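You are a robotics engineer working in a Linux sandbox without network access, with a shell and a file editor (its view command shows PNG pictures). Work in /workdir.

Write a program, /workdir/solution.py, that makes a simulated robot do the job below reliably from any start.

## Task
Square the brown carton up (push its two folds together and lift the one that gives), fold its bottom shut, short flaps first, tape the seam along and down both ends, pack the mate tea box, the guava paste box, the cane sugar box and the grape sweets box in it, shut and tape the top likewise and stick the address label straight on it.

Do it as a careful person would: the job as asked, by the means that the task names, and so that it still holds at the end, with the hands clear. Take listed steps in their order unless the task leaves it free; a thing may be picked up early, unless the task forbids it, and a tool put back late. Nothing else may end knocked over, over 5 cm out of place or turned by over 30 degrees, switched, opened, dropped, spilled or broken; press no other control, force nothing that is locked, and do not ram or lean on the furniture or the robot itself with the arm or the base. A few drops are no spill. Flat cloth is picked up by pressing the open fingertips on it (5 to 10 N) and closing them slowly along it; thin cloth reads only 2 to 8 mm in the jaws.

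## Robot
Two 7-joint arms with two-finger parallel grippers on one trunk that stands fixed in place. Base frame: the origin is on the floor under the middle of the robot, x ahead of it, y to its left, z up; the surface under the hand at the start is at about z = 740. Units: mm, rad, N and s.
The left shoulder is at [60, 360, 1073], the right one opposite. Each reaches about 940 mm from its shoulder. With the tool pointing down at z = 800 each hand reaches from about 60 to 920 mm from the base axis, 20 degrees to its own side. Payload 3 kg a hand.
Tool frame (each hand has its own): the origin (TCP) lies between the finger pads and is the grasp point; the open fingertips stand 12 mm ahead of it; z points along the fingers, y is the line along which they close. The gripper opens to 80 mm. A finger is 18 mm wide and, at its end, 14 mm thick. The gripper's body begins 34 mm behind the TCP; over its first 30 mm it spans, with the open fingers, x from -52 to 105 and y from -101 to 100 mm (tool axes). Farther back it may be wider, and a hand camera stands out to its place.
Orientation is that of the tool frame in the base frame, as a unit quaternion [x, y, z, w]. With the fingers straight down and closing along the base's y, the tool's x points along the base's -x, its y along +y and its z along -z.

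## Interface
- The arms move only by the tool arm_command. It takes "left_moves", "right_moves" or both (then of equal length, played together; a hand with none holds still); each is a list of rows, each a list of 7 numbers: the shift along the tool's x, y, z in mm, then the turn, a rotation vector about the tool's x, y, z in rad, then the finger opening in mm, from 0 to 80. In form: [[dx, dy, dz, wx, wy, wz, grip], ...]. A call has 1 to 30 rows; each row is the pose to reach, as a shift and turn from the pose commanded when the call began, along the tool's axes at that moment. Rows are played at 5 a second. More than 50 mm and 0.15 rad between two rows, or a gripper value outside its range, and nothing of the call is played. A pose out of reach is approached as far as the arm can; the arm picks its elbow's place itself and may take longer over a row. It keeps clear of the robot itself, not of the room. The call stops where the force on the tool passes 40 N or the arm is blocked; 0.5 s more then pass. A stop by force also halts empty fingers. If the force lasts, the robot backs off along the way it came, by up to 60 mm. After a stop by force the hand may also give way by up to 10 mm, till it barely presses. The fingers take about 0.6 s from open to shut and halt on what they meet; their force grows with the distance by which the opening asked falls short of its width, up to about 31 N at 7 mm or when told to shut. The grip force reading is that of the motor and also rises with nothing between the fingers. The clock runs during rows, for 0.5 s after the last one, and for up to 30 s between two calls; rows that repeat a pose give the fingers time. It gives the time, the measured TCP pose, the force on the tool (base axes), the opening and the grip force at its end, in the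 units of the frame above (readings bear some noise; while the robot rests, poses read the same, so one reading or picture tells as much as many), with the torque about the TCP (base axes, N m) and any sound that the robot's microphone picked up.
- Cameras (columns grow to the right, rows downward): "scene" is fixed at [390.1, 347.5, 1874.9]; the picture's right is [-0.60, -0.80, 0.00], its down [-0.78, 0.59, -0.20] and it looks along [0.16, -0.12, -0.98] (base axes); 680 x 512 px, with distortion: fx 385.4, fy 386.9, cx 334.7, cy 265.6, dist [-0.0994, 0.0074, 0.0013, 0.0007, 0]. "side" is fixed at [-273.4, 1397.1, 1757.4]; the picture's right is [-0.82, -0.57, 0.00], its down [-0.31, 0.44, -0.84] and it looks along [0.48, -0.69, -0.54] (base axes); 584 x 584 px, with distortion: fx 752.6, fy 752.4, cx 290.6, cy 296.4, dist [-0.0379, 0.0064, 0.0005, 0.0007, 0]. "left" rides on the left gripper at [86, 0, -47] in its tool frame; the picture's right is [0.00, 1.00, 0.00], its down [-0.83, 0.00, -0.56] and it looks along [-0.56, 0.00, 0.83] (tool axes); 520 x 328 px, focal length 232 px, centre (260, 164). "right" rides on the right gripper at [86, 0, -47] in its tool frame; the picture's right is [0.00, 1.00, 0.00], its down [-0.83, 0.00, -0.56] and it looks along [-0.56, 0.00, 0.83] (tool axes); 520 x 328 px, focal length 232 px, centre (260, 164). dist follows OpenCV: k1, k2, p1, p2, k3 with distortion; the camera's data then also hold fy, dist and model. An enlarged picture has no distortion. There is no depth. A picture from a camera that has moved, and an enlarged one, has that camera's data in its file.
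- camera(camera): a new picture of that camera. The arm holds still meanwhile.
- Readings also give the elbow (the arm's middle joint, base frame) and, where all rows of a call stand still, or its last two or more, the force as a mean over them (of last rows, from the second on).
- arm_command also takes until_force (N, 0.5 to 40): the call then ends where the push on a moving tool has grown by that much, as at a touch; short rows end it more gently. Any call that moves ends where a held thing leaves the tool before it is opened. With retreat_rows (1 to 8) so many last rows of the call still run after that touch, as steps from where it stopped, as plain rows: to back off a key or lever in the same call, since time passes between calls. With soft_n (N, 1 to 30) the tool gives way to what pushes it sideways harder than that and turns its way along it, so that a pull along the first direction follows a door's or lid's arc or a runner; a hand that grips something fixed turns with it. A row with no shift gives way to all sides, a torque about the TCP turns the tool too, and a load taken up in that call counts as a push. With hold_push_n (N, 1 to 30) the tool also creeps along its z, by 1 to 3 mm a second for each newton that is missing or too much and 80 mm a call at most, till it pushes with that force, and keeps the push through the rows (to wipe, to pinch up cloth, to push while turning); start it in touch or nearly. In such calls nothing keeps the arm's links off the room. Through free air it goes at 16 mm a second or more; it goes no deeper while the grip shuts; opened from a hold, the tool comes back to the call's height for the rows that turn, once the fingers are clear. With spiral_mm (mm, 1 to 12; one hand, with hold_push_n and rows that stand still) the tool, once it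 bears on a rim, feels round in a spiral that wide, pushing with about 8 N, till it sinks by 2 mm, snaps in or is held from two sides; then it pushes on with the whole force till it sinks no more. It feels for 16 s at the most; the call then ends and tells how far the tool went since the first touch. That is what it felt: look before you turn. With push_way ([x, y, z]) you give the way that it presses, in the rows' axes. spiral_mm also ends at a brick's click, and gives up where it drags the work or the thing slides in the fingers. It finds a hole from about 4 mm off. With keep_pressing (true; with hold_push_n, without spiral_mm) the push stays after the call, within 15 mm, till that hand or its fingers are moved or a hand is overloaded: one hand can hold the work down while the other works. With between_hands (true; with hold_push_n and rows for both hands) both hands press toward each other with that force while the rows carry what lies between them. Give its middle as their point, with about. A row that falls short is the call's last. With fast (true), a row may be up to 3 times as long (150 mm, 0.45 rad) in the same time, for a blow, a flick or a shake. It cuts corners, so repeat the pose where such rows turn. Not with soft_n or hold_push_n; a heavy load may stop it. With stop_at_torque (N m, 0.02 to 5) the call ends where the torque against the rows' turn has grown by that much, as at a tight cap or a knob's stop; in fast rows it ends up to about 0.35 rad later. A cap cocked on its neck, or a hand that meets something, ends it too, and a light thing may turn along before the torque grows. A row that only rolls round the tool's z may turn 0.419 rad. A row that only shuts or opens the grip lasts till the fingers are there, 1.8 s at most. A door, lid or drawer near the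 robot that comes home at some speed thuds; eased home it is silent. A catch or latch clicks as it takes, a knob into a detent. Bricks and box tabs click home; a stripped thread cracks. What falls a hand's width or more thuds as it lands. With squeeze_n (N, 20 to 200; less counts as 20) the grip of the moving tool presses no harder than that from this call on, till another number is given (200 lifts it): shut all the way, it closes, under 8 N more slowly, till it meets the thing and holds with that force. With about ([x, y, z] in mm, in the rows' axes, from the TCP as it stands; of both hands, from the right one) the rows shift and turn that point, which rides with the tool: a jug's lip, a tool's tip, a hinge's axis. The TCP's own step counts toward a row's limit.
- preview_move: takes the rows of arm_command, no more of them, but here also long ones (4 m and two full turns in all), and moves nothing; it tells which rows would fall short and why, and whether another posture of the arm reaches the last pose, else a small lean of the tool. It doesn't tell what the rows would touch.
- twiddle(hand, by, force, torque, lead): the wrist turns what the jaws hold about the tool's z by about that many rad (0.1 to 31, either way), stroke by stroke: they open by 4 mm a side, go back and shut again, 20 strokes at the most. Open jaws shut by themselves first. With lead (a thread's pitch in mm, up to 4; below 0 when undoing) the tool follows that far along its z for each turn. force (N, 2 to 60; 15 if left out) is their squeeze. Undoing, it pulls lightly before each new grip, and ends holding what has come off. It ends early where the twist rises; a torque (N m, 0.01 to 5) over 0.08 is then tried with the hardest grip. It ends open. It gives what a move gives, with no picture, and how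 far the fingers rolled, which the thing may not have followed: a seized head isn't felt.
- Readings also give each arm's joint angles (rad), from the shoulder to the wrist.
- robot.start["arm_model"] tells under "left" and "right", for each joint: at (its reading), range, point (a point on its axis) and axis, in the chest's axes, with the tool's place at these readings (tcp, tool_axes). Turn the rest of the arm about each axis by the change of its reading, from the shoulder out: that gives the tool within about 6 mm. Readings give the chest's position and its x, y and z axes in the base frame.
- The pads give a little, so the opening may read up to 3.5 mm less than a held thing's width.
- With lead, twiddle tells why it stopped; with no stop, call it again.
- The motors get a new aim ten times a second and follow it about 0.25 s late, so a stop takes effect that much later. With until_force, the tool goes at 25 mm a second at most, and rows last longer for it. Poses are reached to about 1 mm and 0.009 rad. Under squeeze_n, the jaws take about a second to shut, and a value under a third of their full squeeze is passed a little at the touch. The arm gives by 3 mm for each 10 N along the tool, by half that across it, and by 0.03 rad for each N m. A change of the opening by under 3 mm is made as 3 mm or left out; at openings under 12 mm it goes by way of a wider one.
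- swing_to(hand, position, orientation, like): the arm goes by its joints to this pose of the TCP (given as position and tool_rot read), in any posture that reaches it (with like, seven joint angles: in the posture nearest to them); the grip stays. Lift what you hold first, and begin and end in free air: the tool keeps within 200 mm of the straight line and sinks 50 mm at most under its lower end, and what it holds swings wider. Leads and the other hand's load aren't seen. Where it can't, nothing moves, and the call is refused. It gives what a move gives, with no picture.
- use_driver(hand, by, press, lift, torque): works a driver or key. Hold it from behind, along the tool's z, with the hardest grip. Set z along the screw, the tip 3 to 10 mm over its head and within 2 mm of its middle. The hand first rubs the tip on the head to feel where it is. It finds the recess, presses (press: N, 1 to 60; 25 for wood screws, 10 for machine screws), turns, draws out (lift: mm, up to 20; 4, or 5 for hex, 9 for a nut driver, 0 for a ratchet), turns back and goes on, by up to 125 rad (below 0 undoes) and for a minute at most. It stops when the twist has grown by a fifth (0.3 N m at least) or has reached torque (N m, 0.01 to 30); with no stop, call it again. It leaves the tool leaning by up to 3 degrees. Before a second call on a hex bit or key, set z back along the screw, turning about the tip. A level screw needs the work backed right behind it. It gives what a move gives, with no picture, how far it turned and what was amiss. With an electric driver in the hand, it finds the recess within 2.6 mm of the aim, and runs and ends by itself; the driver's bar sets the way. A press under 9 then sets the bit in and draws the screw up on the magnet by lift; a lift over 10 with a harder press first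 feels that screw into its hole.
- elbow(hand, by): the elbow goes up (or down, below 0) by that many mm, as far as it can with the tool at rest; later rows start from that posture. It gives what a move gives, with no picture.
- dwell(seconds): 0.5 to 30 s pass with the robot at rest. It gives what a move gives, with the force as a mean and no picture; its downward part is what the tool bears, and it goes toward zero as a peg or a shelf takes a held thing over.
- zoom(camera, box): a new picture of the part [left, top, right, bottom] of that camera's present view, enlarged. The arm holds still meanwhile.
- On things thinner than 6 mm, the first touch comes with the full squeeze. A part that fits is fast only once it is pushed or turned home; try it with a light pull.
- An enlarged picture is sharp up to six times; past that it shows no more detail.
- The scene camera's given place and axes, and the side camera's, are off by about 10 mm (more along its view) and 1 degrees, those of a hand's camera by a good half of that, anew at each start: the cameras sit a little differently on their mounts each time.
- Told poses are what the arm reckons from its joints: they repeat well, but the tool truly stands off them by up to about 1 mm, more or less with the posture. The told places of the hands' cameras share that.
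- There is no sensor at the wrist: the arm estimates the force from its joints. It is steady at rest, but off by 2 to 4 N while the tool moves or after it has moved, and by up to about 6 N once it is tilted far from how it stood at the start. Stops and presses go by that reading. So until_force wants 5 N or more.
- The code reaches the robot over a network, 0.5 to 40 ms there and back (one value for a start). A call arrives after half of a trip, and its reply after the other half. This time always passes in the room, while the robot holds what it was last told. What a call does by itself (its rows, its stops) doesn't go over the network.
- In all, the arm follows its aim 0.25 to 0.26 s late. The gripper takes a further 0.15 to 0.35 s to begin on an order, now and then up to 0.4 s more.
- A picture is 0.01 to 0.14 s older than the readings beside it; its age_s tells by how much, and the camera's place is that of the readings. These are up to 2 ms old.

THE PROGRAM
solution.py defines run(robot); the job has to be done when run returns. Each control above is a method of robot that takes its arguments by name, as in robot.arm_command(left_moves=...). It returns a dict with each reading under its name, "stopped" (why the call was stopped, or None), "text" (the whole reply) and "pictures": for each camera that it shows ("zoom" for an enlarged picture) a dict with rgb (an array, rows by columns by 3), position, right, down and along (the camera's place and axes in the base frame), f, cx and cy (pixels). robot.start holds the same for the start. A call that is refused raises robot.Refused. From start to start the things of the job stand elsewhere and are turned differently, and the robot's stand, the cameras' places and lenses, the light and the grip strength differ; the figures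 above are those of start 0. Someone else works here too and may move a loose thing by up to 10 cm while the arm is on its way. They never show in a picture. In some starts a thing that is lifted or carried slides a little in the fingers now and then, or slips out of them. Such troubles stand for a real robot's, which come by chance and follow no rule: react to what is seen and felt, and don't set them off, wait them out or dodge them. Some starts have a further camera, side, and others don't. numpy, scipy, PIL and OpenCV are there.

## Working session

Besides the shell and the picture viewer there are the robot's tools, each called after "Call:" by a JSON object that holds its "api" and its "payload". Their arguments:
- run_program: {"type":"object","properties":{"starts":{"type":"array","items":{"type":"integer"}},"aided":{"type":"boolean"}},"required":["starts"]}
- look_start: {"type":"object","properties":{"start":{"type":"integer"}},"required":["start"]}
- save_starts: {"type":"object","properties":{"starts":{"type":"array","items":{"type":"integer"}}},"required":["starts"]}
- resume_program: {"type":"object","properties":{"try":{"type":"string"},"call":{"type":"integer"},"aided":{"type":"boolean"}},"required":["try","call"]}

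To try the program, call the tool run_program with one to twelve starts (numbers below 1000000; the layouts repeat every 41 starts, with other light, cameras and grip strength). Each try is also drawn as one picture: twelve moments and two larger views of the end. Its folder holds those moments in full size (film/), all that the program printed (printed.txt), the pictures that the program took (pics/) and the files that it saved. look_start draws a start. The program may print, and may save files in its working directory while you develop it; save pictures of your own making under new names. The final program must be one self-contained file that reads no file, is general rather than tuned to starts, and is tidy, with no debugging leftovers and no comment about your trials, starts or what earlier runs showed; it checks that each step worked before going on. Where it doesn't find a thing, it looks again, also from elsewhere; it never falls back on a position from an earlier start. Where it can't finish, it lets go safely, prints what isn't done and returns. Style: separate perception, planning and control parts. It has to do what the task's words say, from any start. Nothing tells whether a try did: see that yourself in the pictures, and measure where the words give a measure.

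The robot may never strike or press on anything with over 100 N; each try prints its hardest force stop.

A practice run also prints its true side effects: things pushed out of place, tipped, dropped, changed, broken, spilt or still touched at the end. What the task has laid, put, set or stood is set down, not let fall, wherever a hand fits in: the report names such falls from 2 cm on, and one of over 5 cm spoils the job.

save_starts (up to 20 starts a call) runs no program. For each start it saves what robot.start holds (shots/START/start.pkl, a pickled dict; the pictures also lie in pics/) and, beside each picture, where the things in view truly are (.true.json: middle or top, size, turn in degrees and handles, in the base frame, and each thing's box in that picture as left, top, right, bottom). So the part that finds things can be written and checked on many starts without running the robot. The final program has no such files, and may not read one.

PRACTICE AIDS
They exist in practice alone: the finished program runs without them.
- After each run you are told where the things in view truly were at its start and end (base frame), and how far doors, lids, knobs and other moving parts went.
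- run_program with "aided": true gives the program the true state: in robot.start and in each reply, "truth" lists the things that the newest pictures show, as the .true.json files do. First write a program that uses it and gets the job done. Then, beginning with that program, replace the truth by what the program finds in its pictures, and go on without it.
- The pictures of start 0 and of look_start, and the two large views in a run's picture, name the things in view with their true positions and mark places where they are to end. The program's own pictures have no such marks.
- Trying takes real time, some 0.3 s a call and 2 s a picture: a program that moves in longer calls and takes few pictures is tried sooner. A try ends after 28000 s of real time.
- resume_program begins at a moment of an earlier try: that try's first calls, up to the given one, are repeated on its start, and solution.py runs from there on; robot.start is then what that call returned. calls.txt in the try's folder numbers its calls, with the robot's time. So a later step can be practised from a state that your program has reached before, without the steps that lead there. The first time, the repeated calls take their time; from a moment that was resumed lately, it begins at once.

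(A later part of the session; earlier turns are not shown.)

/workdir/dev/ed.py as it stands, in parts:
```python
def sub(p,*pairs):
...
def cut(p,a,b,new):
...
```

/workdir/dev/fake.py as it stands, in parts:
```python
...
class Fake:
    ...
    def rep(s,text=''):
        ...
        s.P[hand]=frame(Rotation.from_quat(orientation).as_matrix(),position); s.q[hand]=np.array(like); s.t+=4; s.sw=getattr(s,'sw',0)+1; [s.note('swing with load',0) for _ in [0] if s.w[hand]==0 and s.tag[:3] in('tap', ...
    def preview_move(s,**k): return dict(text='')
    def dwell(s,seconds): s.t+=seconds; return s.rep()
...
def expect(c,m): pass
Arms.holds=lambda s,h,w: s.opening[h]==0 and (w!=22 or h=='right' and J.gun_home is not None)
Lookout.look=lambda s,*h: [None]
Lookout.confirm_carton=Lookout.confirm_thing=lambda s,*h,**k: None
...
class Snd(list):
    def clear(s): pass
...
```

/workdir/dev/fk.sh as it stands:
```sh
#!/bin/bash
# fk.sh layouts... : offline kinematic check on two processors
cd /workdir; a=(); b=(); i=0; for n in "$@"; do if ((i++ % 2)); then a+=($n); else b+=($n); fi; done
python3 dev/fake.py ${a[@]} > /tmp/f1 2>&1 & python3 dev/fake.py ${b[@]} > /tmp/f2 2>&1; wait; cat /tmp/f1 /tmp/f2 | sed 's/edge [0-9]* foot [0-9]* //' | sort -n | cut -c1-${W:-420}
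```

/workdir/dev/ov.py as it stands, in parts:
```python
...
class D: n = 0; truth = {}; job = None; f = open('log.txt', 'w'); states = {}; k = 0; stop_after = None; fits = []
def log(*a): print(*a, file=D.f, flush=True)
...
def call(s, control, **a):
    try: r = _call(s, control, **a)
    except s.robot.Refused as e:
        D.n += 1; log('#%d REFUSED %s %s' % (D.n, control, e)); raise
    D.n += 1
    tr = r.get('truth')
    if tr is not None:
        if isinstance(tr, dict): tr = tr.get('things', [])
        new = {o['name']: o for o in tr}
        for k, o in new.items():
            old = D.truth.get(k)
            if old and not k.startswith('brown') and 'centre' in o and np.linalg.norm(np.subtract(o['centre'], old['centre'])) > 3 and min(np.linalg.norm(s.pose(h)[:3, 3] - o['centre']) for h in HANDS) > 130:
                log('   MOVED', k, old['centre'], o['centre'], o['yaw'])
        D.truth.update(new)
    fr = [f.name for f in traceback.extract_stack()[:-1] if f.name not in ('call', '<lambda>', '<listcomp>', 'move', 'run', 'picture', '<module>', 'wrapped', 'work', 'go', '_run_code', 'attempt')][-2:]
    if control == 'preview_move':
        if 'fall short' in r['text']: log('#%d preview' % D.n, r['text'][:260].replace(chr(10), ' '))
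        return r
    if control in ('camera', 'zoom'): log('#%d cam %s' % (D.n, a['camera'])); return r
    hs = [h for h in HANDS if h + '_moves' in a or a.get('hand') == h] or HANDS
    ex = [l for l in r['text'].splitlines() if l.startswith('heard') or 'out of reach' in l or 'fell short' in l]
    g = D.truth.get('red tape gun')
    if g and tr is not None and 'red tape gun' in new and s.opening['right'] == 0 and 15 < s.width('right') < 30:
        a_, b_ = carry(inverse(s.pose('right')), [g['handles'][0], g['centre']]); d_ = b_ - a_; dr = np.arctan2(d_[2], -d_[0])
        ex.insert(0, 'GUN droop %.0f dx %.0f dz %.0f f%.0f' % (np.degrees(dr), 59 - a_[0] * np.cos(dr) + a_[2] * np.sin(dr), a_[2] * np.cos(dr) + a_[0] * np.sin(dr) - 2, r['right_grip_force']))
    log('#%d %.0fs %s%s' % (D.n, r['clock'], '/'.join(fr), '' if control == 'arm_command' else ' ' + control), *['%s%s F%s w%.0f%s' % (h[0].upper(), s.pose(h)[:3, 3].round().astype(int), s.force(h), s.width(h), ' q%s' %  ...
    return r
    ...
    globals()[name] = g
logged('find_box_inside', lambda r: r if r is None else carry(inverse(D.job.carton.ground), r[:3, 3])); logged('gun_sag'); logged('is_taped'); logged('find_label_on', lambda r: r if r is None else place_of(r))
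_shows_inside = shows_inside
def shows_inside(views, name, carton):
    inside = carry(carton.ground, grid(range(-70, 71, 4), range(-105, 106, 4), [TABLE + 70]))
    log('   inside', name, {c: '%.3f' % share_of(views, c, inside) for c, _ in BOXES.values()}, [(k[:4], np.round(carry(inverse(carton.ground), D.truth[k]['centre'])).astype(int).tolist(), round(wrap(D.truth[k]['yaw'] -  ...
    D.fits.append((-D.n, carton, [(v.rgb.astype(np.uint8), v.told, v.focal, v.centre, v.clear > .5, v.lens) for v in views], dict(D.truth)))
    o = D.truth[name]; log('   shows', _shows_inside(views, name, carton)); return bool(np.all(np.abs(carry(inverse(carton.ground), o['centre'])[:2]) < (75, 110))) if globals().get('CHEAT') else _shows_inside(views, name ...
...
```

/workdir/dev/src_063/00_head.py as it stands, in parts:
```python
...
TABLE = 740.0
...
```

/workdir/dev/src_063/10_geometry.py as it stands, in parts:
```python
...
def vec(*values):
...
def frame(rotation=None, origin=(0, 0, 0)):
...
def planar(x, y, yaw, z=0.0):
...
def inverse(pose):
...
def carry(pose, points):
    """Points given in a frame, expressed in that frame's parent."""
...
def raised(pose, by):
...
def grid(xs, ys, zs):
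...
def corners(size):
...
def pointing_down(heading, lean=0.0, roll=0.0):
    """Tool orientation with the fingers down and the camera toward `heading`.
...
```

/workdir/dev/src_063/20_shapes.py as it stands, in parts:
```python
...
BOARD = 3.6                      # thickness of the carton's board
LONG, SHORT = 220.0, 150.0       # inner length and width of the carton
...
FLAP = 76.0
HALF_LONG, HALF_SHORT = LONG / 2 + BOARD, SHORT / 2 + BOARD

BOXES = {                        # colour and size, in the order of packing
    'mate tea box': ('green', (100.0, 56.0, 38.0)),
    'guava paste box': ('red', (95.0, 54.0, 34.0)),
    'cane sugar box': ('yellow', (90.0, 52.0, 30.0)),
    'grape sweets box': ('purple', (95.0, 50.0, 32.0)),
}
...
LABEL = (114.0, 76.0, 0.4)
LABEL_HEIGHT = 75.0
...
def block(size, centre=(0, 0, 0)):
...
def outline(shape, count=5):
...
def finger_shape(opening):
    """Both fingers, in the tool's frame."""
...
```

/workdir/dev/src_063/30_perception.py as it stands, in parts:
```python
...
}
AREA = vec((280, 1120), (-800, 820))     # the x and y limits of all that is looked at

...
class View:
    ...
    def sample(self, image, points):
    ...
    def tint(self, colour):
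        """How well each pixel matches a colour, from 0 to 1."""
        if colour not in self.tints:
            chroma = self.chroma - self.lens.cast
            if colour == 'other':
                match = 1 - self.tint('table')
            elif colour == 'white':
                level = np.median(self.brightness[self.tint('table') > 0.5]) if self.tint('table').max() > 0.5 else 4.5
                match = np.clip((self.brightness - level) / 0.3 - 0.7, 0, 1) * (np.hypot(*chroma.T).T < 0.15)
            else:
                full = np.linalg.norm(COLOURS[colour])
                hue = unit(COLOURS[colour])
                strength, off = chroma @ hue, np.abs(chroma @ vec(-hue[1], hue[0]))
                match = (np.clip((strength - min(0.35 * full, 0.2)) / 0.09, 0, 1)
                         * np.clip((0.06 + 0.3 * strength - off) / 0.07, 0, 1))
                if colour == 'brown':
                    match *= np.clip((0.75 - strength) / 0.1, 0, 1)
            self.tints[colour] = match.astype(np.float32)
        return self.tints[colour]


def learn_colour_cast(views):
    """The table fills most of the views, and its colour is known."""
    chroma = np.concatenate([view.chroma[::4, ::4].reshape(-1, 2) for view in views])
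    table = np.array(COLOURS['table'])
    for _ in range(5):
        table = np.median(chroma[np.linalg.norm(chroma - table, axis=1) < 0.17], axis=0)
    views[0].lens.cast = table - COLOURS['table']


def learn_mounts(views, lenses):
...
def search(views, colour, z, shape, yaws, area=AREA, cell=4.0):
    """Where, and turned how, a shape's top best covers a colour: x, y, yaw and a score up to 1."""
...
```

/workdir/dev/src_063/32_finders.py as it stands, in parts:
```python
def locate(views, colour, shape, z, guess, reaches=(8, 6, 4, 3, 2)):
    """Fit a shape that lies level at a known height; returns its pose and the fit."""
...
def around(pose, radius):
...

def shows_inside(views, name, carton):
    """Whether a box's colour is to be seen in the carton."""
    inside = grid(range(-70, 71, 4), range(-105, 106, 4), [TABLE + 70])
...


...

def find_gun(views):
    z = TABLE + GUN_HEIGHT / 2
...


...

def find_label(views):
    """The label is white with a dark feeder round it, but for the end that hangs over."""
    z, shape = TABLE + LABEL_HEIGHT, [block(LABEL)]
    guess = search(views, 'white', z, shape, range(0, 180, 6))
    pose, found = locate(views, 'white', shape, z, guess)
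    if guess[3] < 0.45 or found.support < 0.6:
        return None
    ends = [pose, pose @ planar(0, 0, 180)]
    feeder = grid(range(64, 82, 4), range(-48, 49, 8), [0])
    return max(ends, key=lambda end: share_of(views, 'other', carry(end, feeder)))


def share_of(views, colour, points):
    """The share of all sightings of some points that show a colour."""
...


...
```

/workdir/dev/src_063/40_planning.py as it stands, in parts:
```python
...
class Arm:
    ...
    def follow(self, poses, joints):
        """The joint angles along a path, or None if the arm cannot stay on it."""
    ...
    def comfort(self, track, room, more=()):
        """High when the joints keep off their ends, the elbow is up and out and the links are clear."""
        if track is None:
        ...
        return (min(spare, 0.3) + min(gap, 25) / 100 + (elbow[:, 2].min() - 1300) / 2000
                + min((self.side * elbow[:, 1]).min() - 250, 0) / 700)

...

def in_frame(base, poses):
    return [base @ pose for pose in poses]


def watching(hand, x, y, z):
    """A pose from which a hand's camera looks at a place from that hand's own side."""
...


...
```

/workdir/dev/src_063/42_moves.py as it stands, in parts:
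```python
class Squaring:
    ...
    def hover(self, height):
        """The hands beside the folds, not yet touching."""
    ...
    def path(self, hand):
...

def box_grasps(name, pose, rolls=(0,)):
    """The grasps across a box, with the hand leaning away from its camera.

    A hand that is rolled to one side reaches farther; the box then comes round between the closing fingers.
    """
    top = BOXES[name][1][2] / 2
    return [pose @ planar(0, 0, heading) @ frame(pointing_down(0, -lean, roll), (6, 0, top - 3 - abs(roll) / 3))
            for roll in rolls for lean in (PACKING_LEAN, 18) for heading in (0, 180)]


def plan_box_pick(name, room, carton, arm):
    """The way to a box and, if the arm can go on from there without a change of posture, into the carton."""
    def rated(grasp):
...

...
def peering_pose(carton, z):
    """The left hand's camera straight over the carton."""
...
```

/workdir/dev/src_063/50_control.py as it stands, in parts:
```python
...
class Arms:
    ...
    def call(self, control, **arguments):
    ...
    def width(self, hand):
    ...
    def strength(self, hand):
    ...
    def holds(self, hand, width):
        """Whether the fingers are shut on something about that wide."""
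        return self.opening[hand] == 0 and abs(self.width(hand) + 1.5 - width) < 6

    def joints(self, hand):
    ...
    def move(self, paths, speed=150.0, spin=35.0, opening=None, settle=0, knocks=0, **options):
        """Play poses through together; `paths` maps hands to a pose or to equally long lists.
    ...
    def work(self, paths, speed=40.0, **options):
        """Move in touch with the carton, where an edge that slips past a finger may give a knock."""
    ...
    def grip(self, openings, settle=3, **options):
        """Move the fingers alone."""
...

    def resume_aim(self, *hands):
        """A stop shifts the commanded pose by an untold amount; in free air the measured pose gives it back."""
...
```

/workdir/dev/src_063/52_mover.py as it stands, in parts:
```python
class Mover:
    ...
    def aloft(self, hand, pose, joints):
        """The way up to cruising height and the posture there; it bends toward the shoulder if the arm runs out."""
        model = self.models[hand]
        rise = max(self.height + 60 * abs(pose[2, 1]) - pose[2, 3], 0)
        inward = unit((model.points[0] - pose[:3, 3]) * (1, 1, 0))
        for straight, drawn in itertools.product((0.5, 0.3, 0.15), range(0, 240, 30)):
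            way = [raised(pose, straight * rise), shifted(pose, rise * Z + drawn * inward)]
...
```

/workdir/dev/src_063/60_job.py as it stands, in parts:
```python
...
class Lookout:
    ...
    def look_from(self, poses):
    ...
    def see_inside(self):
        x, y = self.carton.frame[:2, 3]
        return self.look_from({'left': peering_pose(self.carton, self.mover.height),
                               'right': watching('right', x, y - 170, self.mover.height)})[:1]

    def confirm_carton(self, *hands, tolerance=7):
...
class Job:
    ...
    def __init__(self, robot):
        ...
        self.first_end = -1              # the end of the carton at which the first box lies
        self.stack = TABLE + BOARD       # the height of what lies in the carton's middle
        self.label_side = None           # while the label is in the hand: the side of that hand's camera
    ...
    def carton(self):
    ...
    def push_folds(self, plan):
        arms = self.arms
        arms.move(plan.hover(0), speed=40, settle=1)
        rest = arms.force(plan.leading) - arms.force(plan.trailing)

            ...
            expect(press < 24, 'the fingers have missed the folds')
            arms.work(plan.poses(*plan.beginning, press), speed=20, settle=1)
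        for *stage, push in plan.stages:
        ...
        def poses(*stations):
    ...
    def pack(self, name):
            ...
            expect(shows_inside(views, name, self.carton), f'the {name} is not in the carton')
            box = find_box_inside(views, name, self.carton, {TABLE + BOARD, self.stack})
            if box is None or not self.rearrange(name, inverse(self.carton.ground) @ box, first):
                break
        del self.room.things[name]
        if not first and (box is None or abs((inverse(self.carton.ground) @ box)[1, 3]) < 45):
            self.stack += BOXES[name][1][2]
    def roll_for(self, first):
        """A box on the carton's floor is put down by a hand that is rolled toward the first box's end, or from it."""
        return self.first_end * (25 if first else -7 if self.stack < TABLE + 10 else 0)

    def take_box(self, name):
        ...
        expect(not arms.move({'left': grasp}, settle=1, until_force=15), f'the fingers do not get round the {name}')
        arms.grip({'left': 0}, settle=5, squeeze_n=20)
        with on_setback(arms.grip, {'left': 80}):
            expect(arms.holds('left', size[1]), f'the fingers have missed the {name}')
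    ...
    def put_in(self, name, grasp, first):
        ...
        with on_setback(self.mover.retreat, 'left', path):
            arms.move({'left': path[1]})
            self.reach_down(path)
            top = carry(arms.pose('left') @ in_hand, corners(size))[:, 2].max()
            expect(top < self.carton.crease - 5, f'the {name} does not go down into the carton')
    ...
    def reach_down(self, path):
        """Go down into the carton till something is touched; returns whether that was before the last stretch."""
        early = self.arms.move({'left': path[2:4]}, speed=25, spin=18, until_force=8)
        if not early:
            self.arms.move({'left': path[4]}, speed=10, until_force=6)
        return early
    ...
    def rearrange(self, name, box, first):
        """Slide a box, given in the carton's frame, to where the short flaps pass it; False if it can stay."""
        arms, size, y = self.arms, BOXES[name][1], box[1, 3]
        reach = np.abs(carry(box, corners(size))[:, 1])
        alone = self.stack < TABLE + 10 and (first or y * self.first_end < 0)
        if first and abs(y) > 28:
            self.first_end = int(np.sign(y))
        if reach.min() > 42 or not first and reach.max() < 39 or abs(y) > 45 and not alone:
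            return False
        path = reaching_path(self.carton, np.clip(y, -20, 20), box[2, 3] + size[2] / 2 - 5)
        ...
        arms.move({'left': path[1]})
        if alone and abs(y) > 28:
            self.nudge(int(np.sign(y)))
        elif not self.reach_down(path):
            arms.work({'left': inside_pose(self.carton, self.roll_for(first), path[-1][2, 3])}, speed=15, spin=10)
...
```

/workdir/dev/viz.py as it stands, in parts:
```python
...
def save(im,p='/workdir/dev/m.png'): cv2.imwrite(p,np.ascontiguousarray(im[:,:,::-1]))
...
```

```bash
cd /workdir; cat dev/ed.py; sed -n 70,120p dev/fake.py | cut -c1-260; cat > /tmp/ch.py <<'E'
exec(open('dev/ed.py').read())
# ---- perception
sub('src/30_perception.py', """AREA = vec(""", """# In the carton's dim inside, colours are faint; there they are told by how they differ from the board.
DIM_COLOURS = {
    'white': (-0.16, 0.26), 'brown': (0, 0), 'red': (0.42, 0.15),
    'green': (-0.25, -0.03), 'yellow': (0.03, -0.5), 'purple': (0.15, 0.65),
}
AREA = vec(""",
"""            self.tints[colour] = match.astype(np.float32)
        return self.tints[colour]
""", """            self.tints[colour] = match.astype(np.float32)
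        return self.tints[colour]

    def adapt(self, points):
        \"\"\"Tell colours anew, as they look in the dim inside of the carton that these points fill.\"\"\"
        logs = np.log(cv2.GaussianBlur(self.rgb, (0, 0), 1.5) + 3)
        chroma = logs[..., [0, 2]] - logs[..., [1]]
        chroma -= np.median(self.sample(chroma, points), axis=0)
        nearest = np.argmin([np.linalg.norm(chroma - colour, axis=-1) for colour in DIM_COLOURS.values()], axis=0)
        for index, colour in enumerate(DIM_COLOURS):
            self.tints[colour] = np.float32(nearest == index)
            self.tints[colour + ' and white'] = np.maximum(self.tints[colour], self.tints['white'])
""")
cut('src/32_finders.py', 'def shows_inside', 'def find_gun', '''def inside_points(carton):
    return carry(carton.ground, grid(range(-70, 71, 3), range(-105, 106, 3), [TABLE + 70]))


def shows_inside(views, name, carton):
    """Whether a box's colour is to be seen in the carton."""
    return share_of(views, BOXES[name][0], inside_points(carton)) > 0.05


def find_box_inside(views, name, carton, stack):
    """The pose, in the carton's frame, of a box that lies flat on the stack or on the floor beside it; or None."""
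    colour, size = BOXES[name]
    for floor in (stack, CARTON_FLOOR):
        guess = search(views, colour, floor + size[2], [block(size)], range(0, 180, 6), around(carton.frame, 120))
        pose, found = locate(views, colour + ' and white', [block(size)], floor + size[2] / 2, guess, (14, 10, 6, 4, 3))
        pose = inverse(carton.ground) @ pose
        if abs(pose[1, 3]) < 45:
            break
    return pose if found.support > 0.4 else None


''')
cut('src/32_finders.py', 'def find_label(views)', 'def share_of', '''def find_label(views):
    """The label on its feeder, which hands it out toward the worker."""
    z, shape = TABLE + LABEL_HEIGHT, [block(LABEL)]
    guess = search(views, 'white', z, shape, range(0, 180, 6))
    pose, found = locate(views, 'white', shape, z, guess)
    if guess[3] < 0.45 or found.support < 0.6:
        return None
    return pose if pose[0, 0] > 0 else pose @ planar(0, 0, 180)


''')
sub('src/20_shapes.py', """HALF_LONG, HALF_SHORT = LONG / 2 + BOARD, SHORT / 2 + BOARD
""", """HALF_LONG, HALF_SHORT = LONG / 2 + BOARD, SHORT / 2 + BOARD
CARTON_FLOOR = TABLE + BOARD
""")
# ---- planning
sub('src/40_planning.py', '''        """High when the joints keep off their ends, the elbow is up and out and the links are clear."""''',
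'''        """High when the joints keep off their ends, the elbow is up and out, the links clear and the shoulder untwisted."""''',
"""                + min((self.side * elbow[:, 1]).min() - 250, 0) / 700)""",
"""                + min((self.side * elbow[:, 1]).min() - 250, 0) / 700 + min(1.3 - np.abs(track[:, [0, 2]]).max(), 0) / 4)""")
cut('src/42_moves.py', 'def in_frame', 'def watching', '')
cut('src/42_moves.py', 'def box_grasps', 'def plan_box_pick', '''def box_grasps(name, pose, rolls=(0,)):
    """The grasps across a box, with the hand leaning away from its camera.

    A hand that is rolled to one side reaches farther; the box then comes round between the closing fingers.
    """
    top, fingers = BOXES[name][1][2] / 2, outline(finger_shape(80), 2)
    grasps = [pose @ planar(0, 0, heading) @ frame(pointing_down(0, -lean, roll), (6, 0, top - 3 - abs(roll) / 3))
              for roll in rolls for lean in (PACKING_LEAN, 18) for heading in (0, 180)]
    return [raised(grasp, max(TABLE + 2 - carry(grasp, fingers)[:, 2].min(), 0)) for grasp in grasps]


''')
# ---- control
sub('src/50_control.py', '''        """Whether the fingers are shut on something about that wide."""
        return self.opening[hand] == 0 and abs(self.width(hand) + 1.5 - width) < 6
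''', '''        """Whether the fingers press on something about that wide."""
        return self.strength(hand) > 2.5 and self.opening[hand] < width and abs(self.width(hand) + 1.5 - width) < 6
''', '''    def resume_aim(self''', '''    def grip_gently(self, hand, width):
        """Shut the fingers on a soft thing, only as far as it takes to carry it."""
        self.grip({hand: width + 3}, settle=0, squeeze_n=20)
        self.grip({hand: width - 3})
        if self.strength(hand) < 5.5:
            self.grip({hand: width - 6})

    def raise_elbow(self, hand):
        self.call('elbow', hand=hand, by=150)

    def resume_aim(self''')
sub('src/52_mover.py', """        model = self.models[hand]
        across = model.follow([self.arms.aim[hand]] + way, self.arms.joints(hand))
        return (model.comfort(across, self.room) > min(0.2, comfort)
""", """        model, joints = self.models[hand], self.arms.joints(hand)
        across = model.follow([self.arms.aim[hand]] + way, joints)
        return (model.comfort(across, self.room) > min(0.2, comfort, model.comfort(joints[None], self.room) - 0.05)
""")
# ---- job
sub('src/60_job.py', """        return self.look_from({'left': peering_pose(self.carton, self.mover.height),
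                               'right': watching('right', x, y - 170, self.mover.height)})[:1]
""", """        view, _ = self.look_from({'left': peering_pose(self.carton, self.mover.height),
                                  'right': watching('right', x, y - 170, self.mover.height)})
        view.adapt(inside_points(self.carton))
        return [view]
""",
"""        arms.move(plan.hover(0), speed=40, settle=1)
""", """        arms.move(plan.hover(5), speed=60)
        arms.work(plan.hover(0), speed=6, settle=1)
""",
"""            arms.work(plan.poses(*plan.beginning, press), speed=20, settle=1)""", """            arms.work(plan.poses(*plan.beginning, press), speed=8, settle=1)""",
"""        self.stack = TABLE + BOARD  """, """        self.stack = CARTON_FLOOR   """,
"""            box = find_box_inside(views, name, self.carton, {TABLE + BOARD, self.stack})
            if box is None or not self.rearrange(name, inverse(self.carton.ground) @ box, first):
""", """            box = find_box_inside(views, name, self.carton, self.stack)
            if box is None or not self.rearrange(name, box, first):
""",
"""abs((inverse(self.carton.ground) @ box)[1, 3]) < 45""", """abs(box[1, 3]) < 45""",
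"""-7 if self.stack < TABLE + 10 else 0""", """-7 if self.stack == CARTON_FLOOR else 0""",
"""        arms.grip({'left': 0}, settle=5, squeeze_n=20)
""", """        arms.grip_gently('left', size[1])
""",
"""            arms.move({'left': path[1]})
            self.reach_down(path)
""", """            self.reach_down(path)
""",
'''        """Go down into the carton till something is touched; returns whether that was before the last stretch."""
''', '''        """Go down into the carton till something is touched; returns whether that was before the last stretch."""
        self.arms.move({'left': path[1]})
        self.arms.raise_elbow('left')       # which keeps the wrist off the short flap
''',
"""        reach = np.abs(carry(box, corners(size))[:, 1])
        alone = self.stack < TABLE + 10 and""", """        alone = self.stack == CARTON_FLOOR and""",
"""        if reach.min() > 42 or not first and reach.max() < 39 or abs(y) > 45 and not alone:
""", """        centred = np.abs(carry(box, corners(size))[:, 1]).max() < 39
        if abs(y) > (66 if alone else 45) or centred and not first:
""",
"""        arms.move({'left': path[1]})
        if alone and abs(y) > 28:
            self.nudge""", """        if alone and abs(y) > 28:
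            arms.move({'left': path[1]})
            self.nudge""")
sub('dev/ov.py', "lambda r: r if r is None else carry(inverse(D.job.carton.ground), r[:3, 3])", "lambda r: r if r is None else r[:3, 3]",
"    inside = carry(carton.ground, grid(range(-70, 71, 4), range(-105, 106, 4), [TABLE + 70]))\n", "    inside = inside_points(carton)\n",
"    log('#%d %.0fs %s%s' % (D.n", "    if 'grip_gently' in fr: ex.append('f%.1f' % r['left_grip_force'])\n    log('#%d %.0fs %s%s' % (D.n",
"('travel', 'swing', 'bring')", "('travel', 'swing', 'bring', 'raise_elbow')")
E
python3 /tmp/ch.py; dev/mk.sh
```

```text
def sub(p,*pairs):
    p='/workdir/src/'+p if '/' not in p else p
    s=open(p).read()
    for a,b in zip(pairs[::2],pairs[1::2]):
        assert a in s,(p,a)
        s=s.replace(a,b)
    open(p,'w').write(s)
def cut(p,a,b,new):
    p='/workdir/src/'+p if '/' not in p else p
    s=open(p).read(); i=s.index(a); j=s.index(b,i) if b else len(s)
    open(p,'w').write(s[:i]+new+s[j:])
Lookout.FINDERS={n:(lambda v,n=n: J.room.things[n]) for n in Lookout.FINDERS}
def gun_sag(*a): return 0
Arms.strength=lambda s,h: float(os.environ.get('G',18))
class Snd(list):
    def clear(s): pass
_ai=Arms.__init__
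def ai(s,r): _ai(s,r); s.sounds=Snd(['rip'])
Arms.__init__=ai
def is_taped(*a): return False
def shows_inside(*a): return True
def find_box_inside(*a): return None
def find_label_on(v,c): return c.ground@planar(-35,0,90,c.crease+2) if J.seen_label else None
_ll=Job.lay_label
def ll(s): _ll(s); s.seen_label=True
Job.lay_label=ll; Job.seen_label=False
_pf=Arms.force
Arms.force=lambda s,h: vec(0,0,0) if not J.arms.robot.tag.startswith('squ') else (s.aim[h]-s.aim[HANDS[h=='left']])[:3,3]/np.linalg.norm((s.aim[h]-s.aim[HANDS[h=='left']])[:3,3])*np.clip((398-np.linalg.norm((s.aim[h]-s.aim[HANDS[h=='left']])[:3,3]))*1.1,0,31)
class FakeJob(Job):
    def survey(s):
        t=truth_of(s.n); o=t['brown carton']; c=carry(planar(*o['centre'][:2],o['yaw']+90),(0,-75,0)); s.eyes.carton=lying_carton(*c[:2],o['yaw']+90,FLAT); T=s.room.things
        for n in BOXES: T[n]=planar(*t[n]['centre'][:2],t[n]['yaw'],t[n]['centre'][2])
        l=t['address label']; T['label']=planar(*l['centre'][:2],l['yaw']+90,815)
        g=t.get('red tape gun'); T['gun']=planar(*g['handles'][0][:2],g['yaw'],769) if g else planar(l['centre'][0]-30,l['centre'][1]+150,5,769)
        v=viz.load(f'/workdir/shots/{s.n}/pics/000_scene.png'); im=viz.ortho(v,740,300,1100,-600,700,k=.2,grid=0).astype(float)[::-1,::-1]
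        blue=(im[...,2]-im[...,0])>.12*im[...,1]; edge=300+5*np.argmax(blue.mean(1)>.15)
        white=(im.min(2)>150)[:,100:160].mean(1); white[:88]=0; foot=300+5*np.argmax(white>.5) if (white>.5).any() else 1000; foot=max(foot,c[0]+160)
        P=plane_points(0,5.); s.room.top=(P[...,0]>edge).astype(np.uint8); s.room.relief=np.where((P[...,0]>foot)&(abs(P[...,1]-c[1])<210),np.minimum(1.45*(P[...,0]-foot)+10,275),0)
        s.mover.rise(*HANDS); s.spot=plan_spot(s.room); s.info='edge %d foot %d spot %s'%(edge,foot,s.spot[:2])
def find_carton(views,*g): return g[0]
def find_gun(v): return J.room.things['gun']
def find_label(v): return J.room.things['label']
def find_box(v,name): return J.room.things[name]
if V=='3':
    _lt=Mover.leads_to
    def lt(s,hand,way,path,comfort,more):
        m=s.models[hand]; a=m.follow([s.arms.aim[hand]]+way,s.arms.joints(hand)); b=None if a is None else m.follow(way[-1:]+path,a[-1])
        if len(way)>1 and r.tag.startswith(os.environ['T']): print(r.tag,way[0][:3,3],way[-1][:3,3],'want %.2f across %.2f path %.2f'%(comfort,m.comfort(a,s.room),m.comfort(b,s.room,more)),s.arms.joints(hand),None if a is None else (a.min(0),a.max(0)))
        return _lt(s,hand,way,path,comfort,more)
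    Mover.leads_to=lt
for n in map(int,sys.argv[1:]):
    r=Fake(n); J=r.job=FakeJob(r); J.n=n; t0=time.time()
    for name,step in J.steps():
        r.tag=''.join(w[:3] for w in name.split() if w not in('the','carton','on','its','box'))
        try: step()
        except Setback as e:
            r.note('SETBACK '+str(e)[:40],0)
            if V: print([f.name for f in traceback.extract_tb(e.__traceback__)],{k:place_of(v) for k,v in J.room.things.items()})
    print(n,J.info,'t%d sw%d cpu%d'%(r.t,r.sw,time.time()-t0),' '.join('[%s %.1f]'%kv for kv in r.notes.items()),flush=True)
built 2121Traceback (most recent call last):
  File "/tmp/ch.py", line 66, in <module>
    cut('src/42_moves.py', 'def in_frame', 'def watching', '')
    ~~~^^^^^^^^^^^^^^^^^^^^^^^^^^^^^^^^^^^^^^^^^^^^^^^^^^^^^^^
  File "<string>", line 10, in cut
ValueError: substring not found
```

```bash
cd /workdir; python3 - <<'E'
s=open('/tmp/ch.py').read()
i=s.index("cut('src/42_moves.py', 'def in_frame'")
rest=s[i:].replace("cut('src/42_moves.py', 'def in_frame', 'def watching', '')","cut('src/40_planning.py', 'def in_frame', None, '')")
exec("exec(open('dev/ed.py').read())\n"+rest)
exec(open('dev/ed.py').read())
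sub('dev/fake.py',"    def preview_move(s,**k)","    def elbow(s,**k): return s.rep()\n    def preview_move(s,**k)","Arms.holds=lambda s,h,w: s.opening[h]==0 and","Arms.holds=lambda s,h,w: s.opening[h]<w and","def shows_inside(*a): return True","def shows_inside(*a): return True\nclass FV:\n    def adapt(s,p): pass","Lookout.look=lambda s,*h: [None]","Lookout.look=lambda s,*h: [FV() for _ in h]")
E
tail -5 src/40_planning.py; dev/mk.sh; G=25 dev/fk.sh 6 13 26 7 2 27
```

```text
    half = opening / 2 + FINGER[1]
    nearest = np.min(corners((FINGER[0], 2 * half, 0)) @ rotation.T @ normal)
    return fingertips(rotation, point + normal * (gap - nearest))


built 2122
         ~~~~^^
         ~~~~^^
    try: step()
    try: step()
  File "/workdir/dev/fake.py", line 116, in <module>
  File "/workdir/dev/fake.py", line 116, in <module>
  File "<string>", line 1555, in seek
  File "<string>", line 1555, in seek
  File "<string>", line 1582, in see_carton
  File "<string>", line 1582, in see_carton
  File "<string>", line 1692, in square
  File "<string>", line 1692, in square
NameError: name 'watching' is not defined. Did you mean: 'touching'?
NameError: name 'watching' is not defined. Did you mean: 'touching'?
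Traceback (most recent call last):
Traceback (most recent call last):
```

```bash
cd /workdir; python3 - <<'E'
s=open('dev/src_063/40_planning.py').read()
open('src/40_planning.py','a').write(s[s.index('def watching'):])
E
diff dev/src_063/40_planning.py src/40_planning.py; dev/mk.sh; G=25 dev/fk.sh 6 13 26 7 2 27
```

```text
119c119
<         """High when the joints keep off their ends, the elbow is up and out and the links are clear."""
---
>         """High when the joints keep off their ends, the elbow is up and out, the links clear and the shoulder untwisted."""
128c128
<                 + min((self.side * elbow[:, 1]).min() - 250, 0) / 700)
---
>                 + min((self.side * elbow[:, 1]).min() - 250, 0) / 700 + min(1.3 - np.abs(track[:, [0, 2]]).max(), 0) / 4)
151,154d150
< 
< 
< def in_frame(base, poses):
<     return [base @ pose for pose in poses]
built 2132
2 spot [575.  15.] t725 sw6 cpu21 [tapbot:r j5 0.0] [taptop:r j5 0.0] [stilab:swing with load 0.0]
6 spot [575.  15.] t733 sw5 cpu24 [tapbot:r j5 0.0] [pacmattea:l gap 1.0] [paccansug:l stretch 0.5] [taptop:r j5 0.0]
7 spot [575. -75.] t761 sw7 cpu23 [shutop:l stretch 0.6] [stilab:swing with load 0.0]
13 spot [575.   0.] t736 sw7 cpu21 [squ:l gap 1.0] [shutop:mutual@swing_to r2-c -27.9] [shutop:mutual@swing_to r0-c -30.8] [shutop:mutual@fold_short_flaps r2-c -10.6] [taptop:r j5 0.0]
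26 spot [635.  15.] t737 sw5 cpu22 [tapbot:r j5 0.0]
27 spot [545.  60.] t751 sw9 cpu27 [tapbot:r j5 0.0] [taptop:r j5 0.0] [stilab:r j5 0.0] [stilab:swing with load 0.0]
```

```bash
cd /workdir; ls runs/063_start13/film | tr '\n' ' '; python3 - <<'E'
from PIL import Image
import glob
ims=[]
for s in (13,26,27,36):
    f=sorted(glob.glob(f'runs/063_start{s}/v*_carton.jpg'))[-1]; ims.append(Image.open(f))
W=max(i.width for i in ims); H=sum(i.height for i in ims); o=Image.new('RGB',(W,H)); y=0
for i in ims: o.paste(i,(0,y)); y+=i.height
o.save('dev/m.png')
E
```

```text
00_0s.png 01_37s.png 02_72s.png 03_112s.png 04_168s.png 05_236s.png 06_298s.png 07_414s.png 08_576s.png 09_713s.png 10_835s.png 11_954s.png 
```

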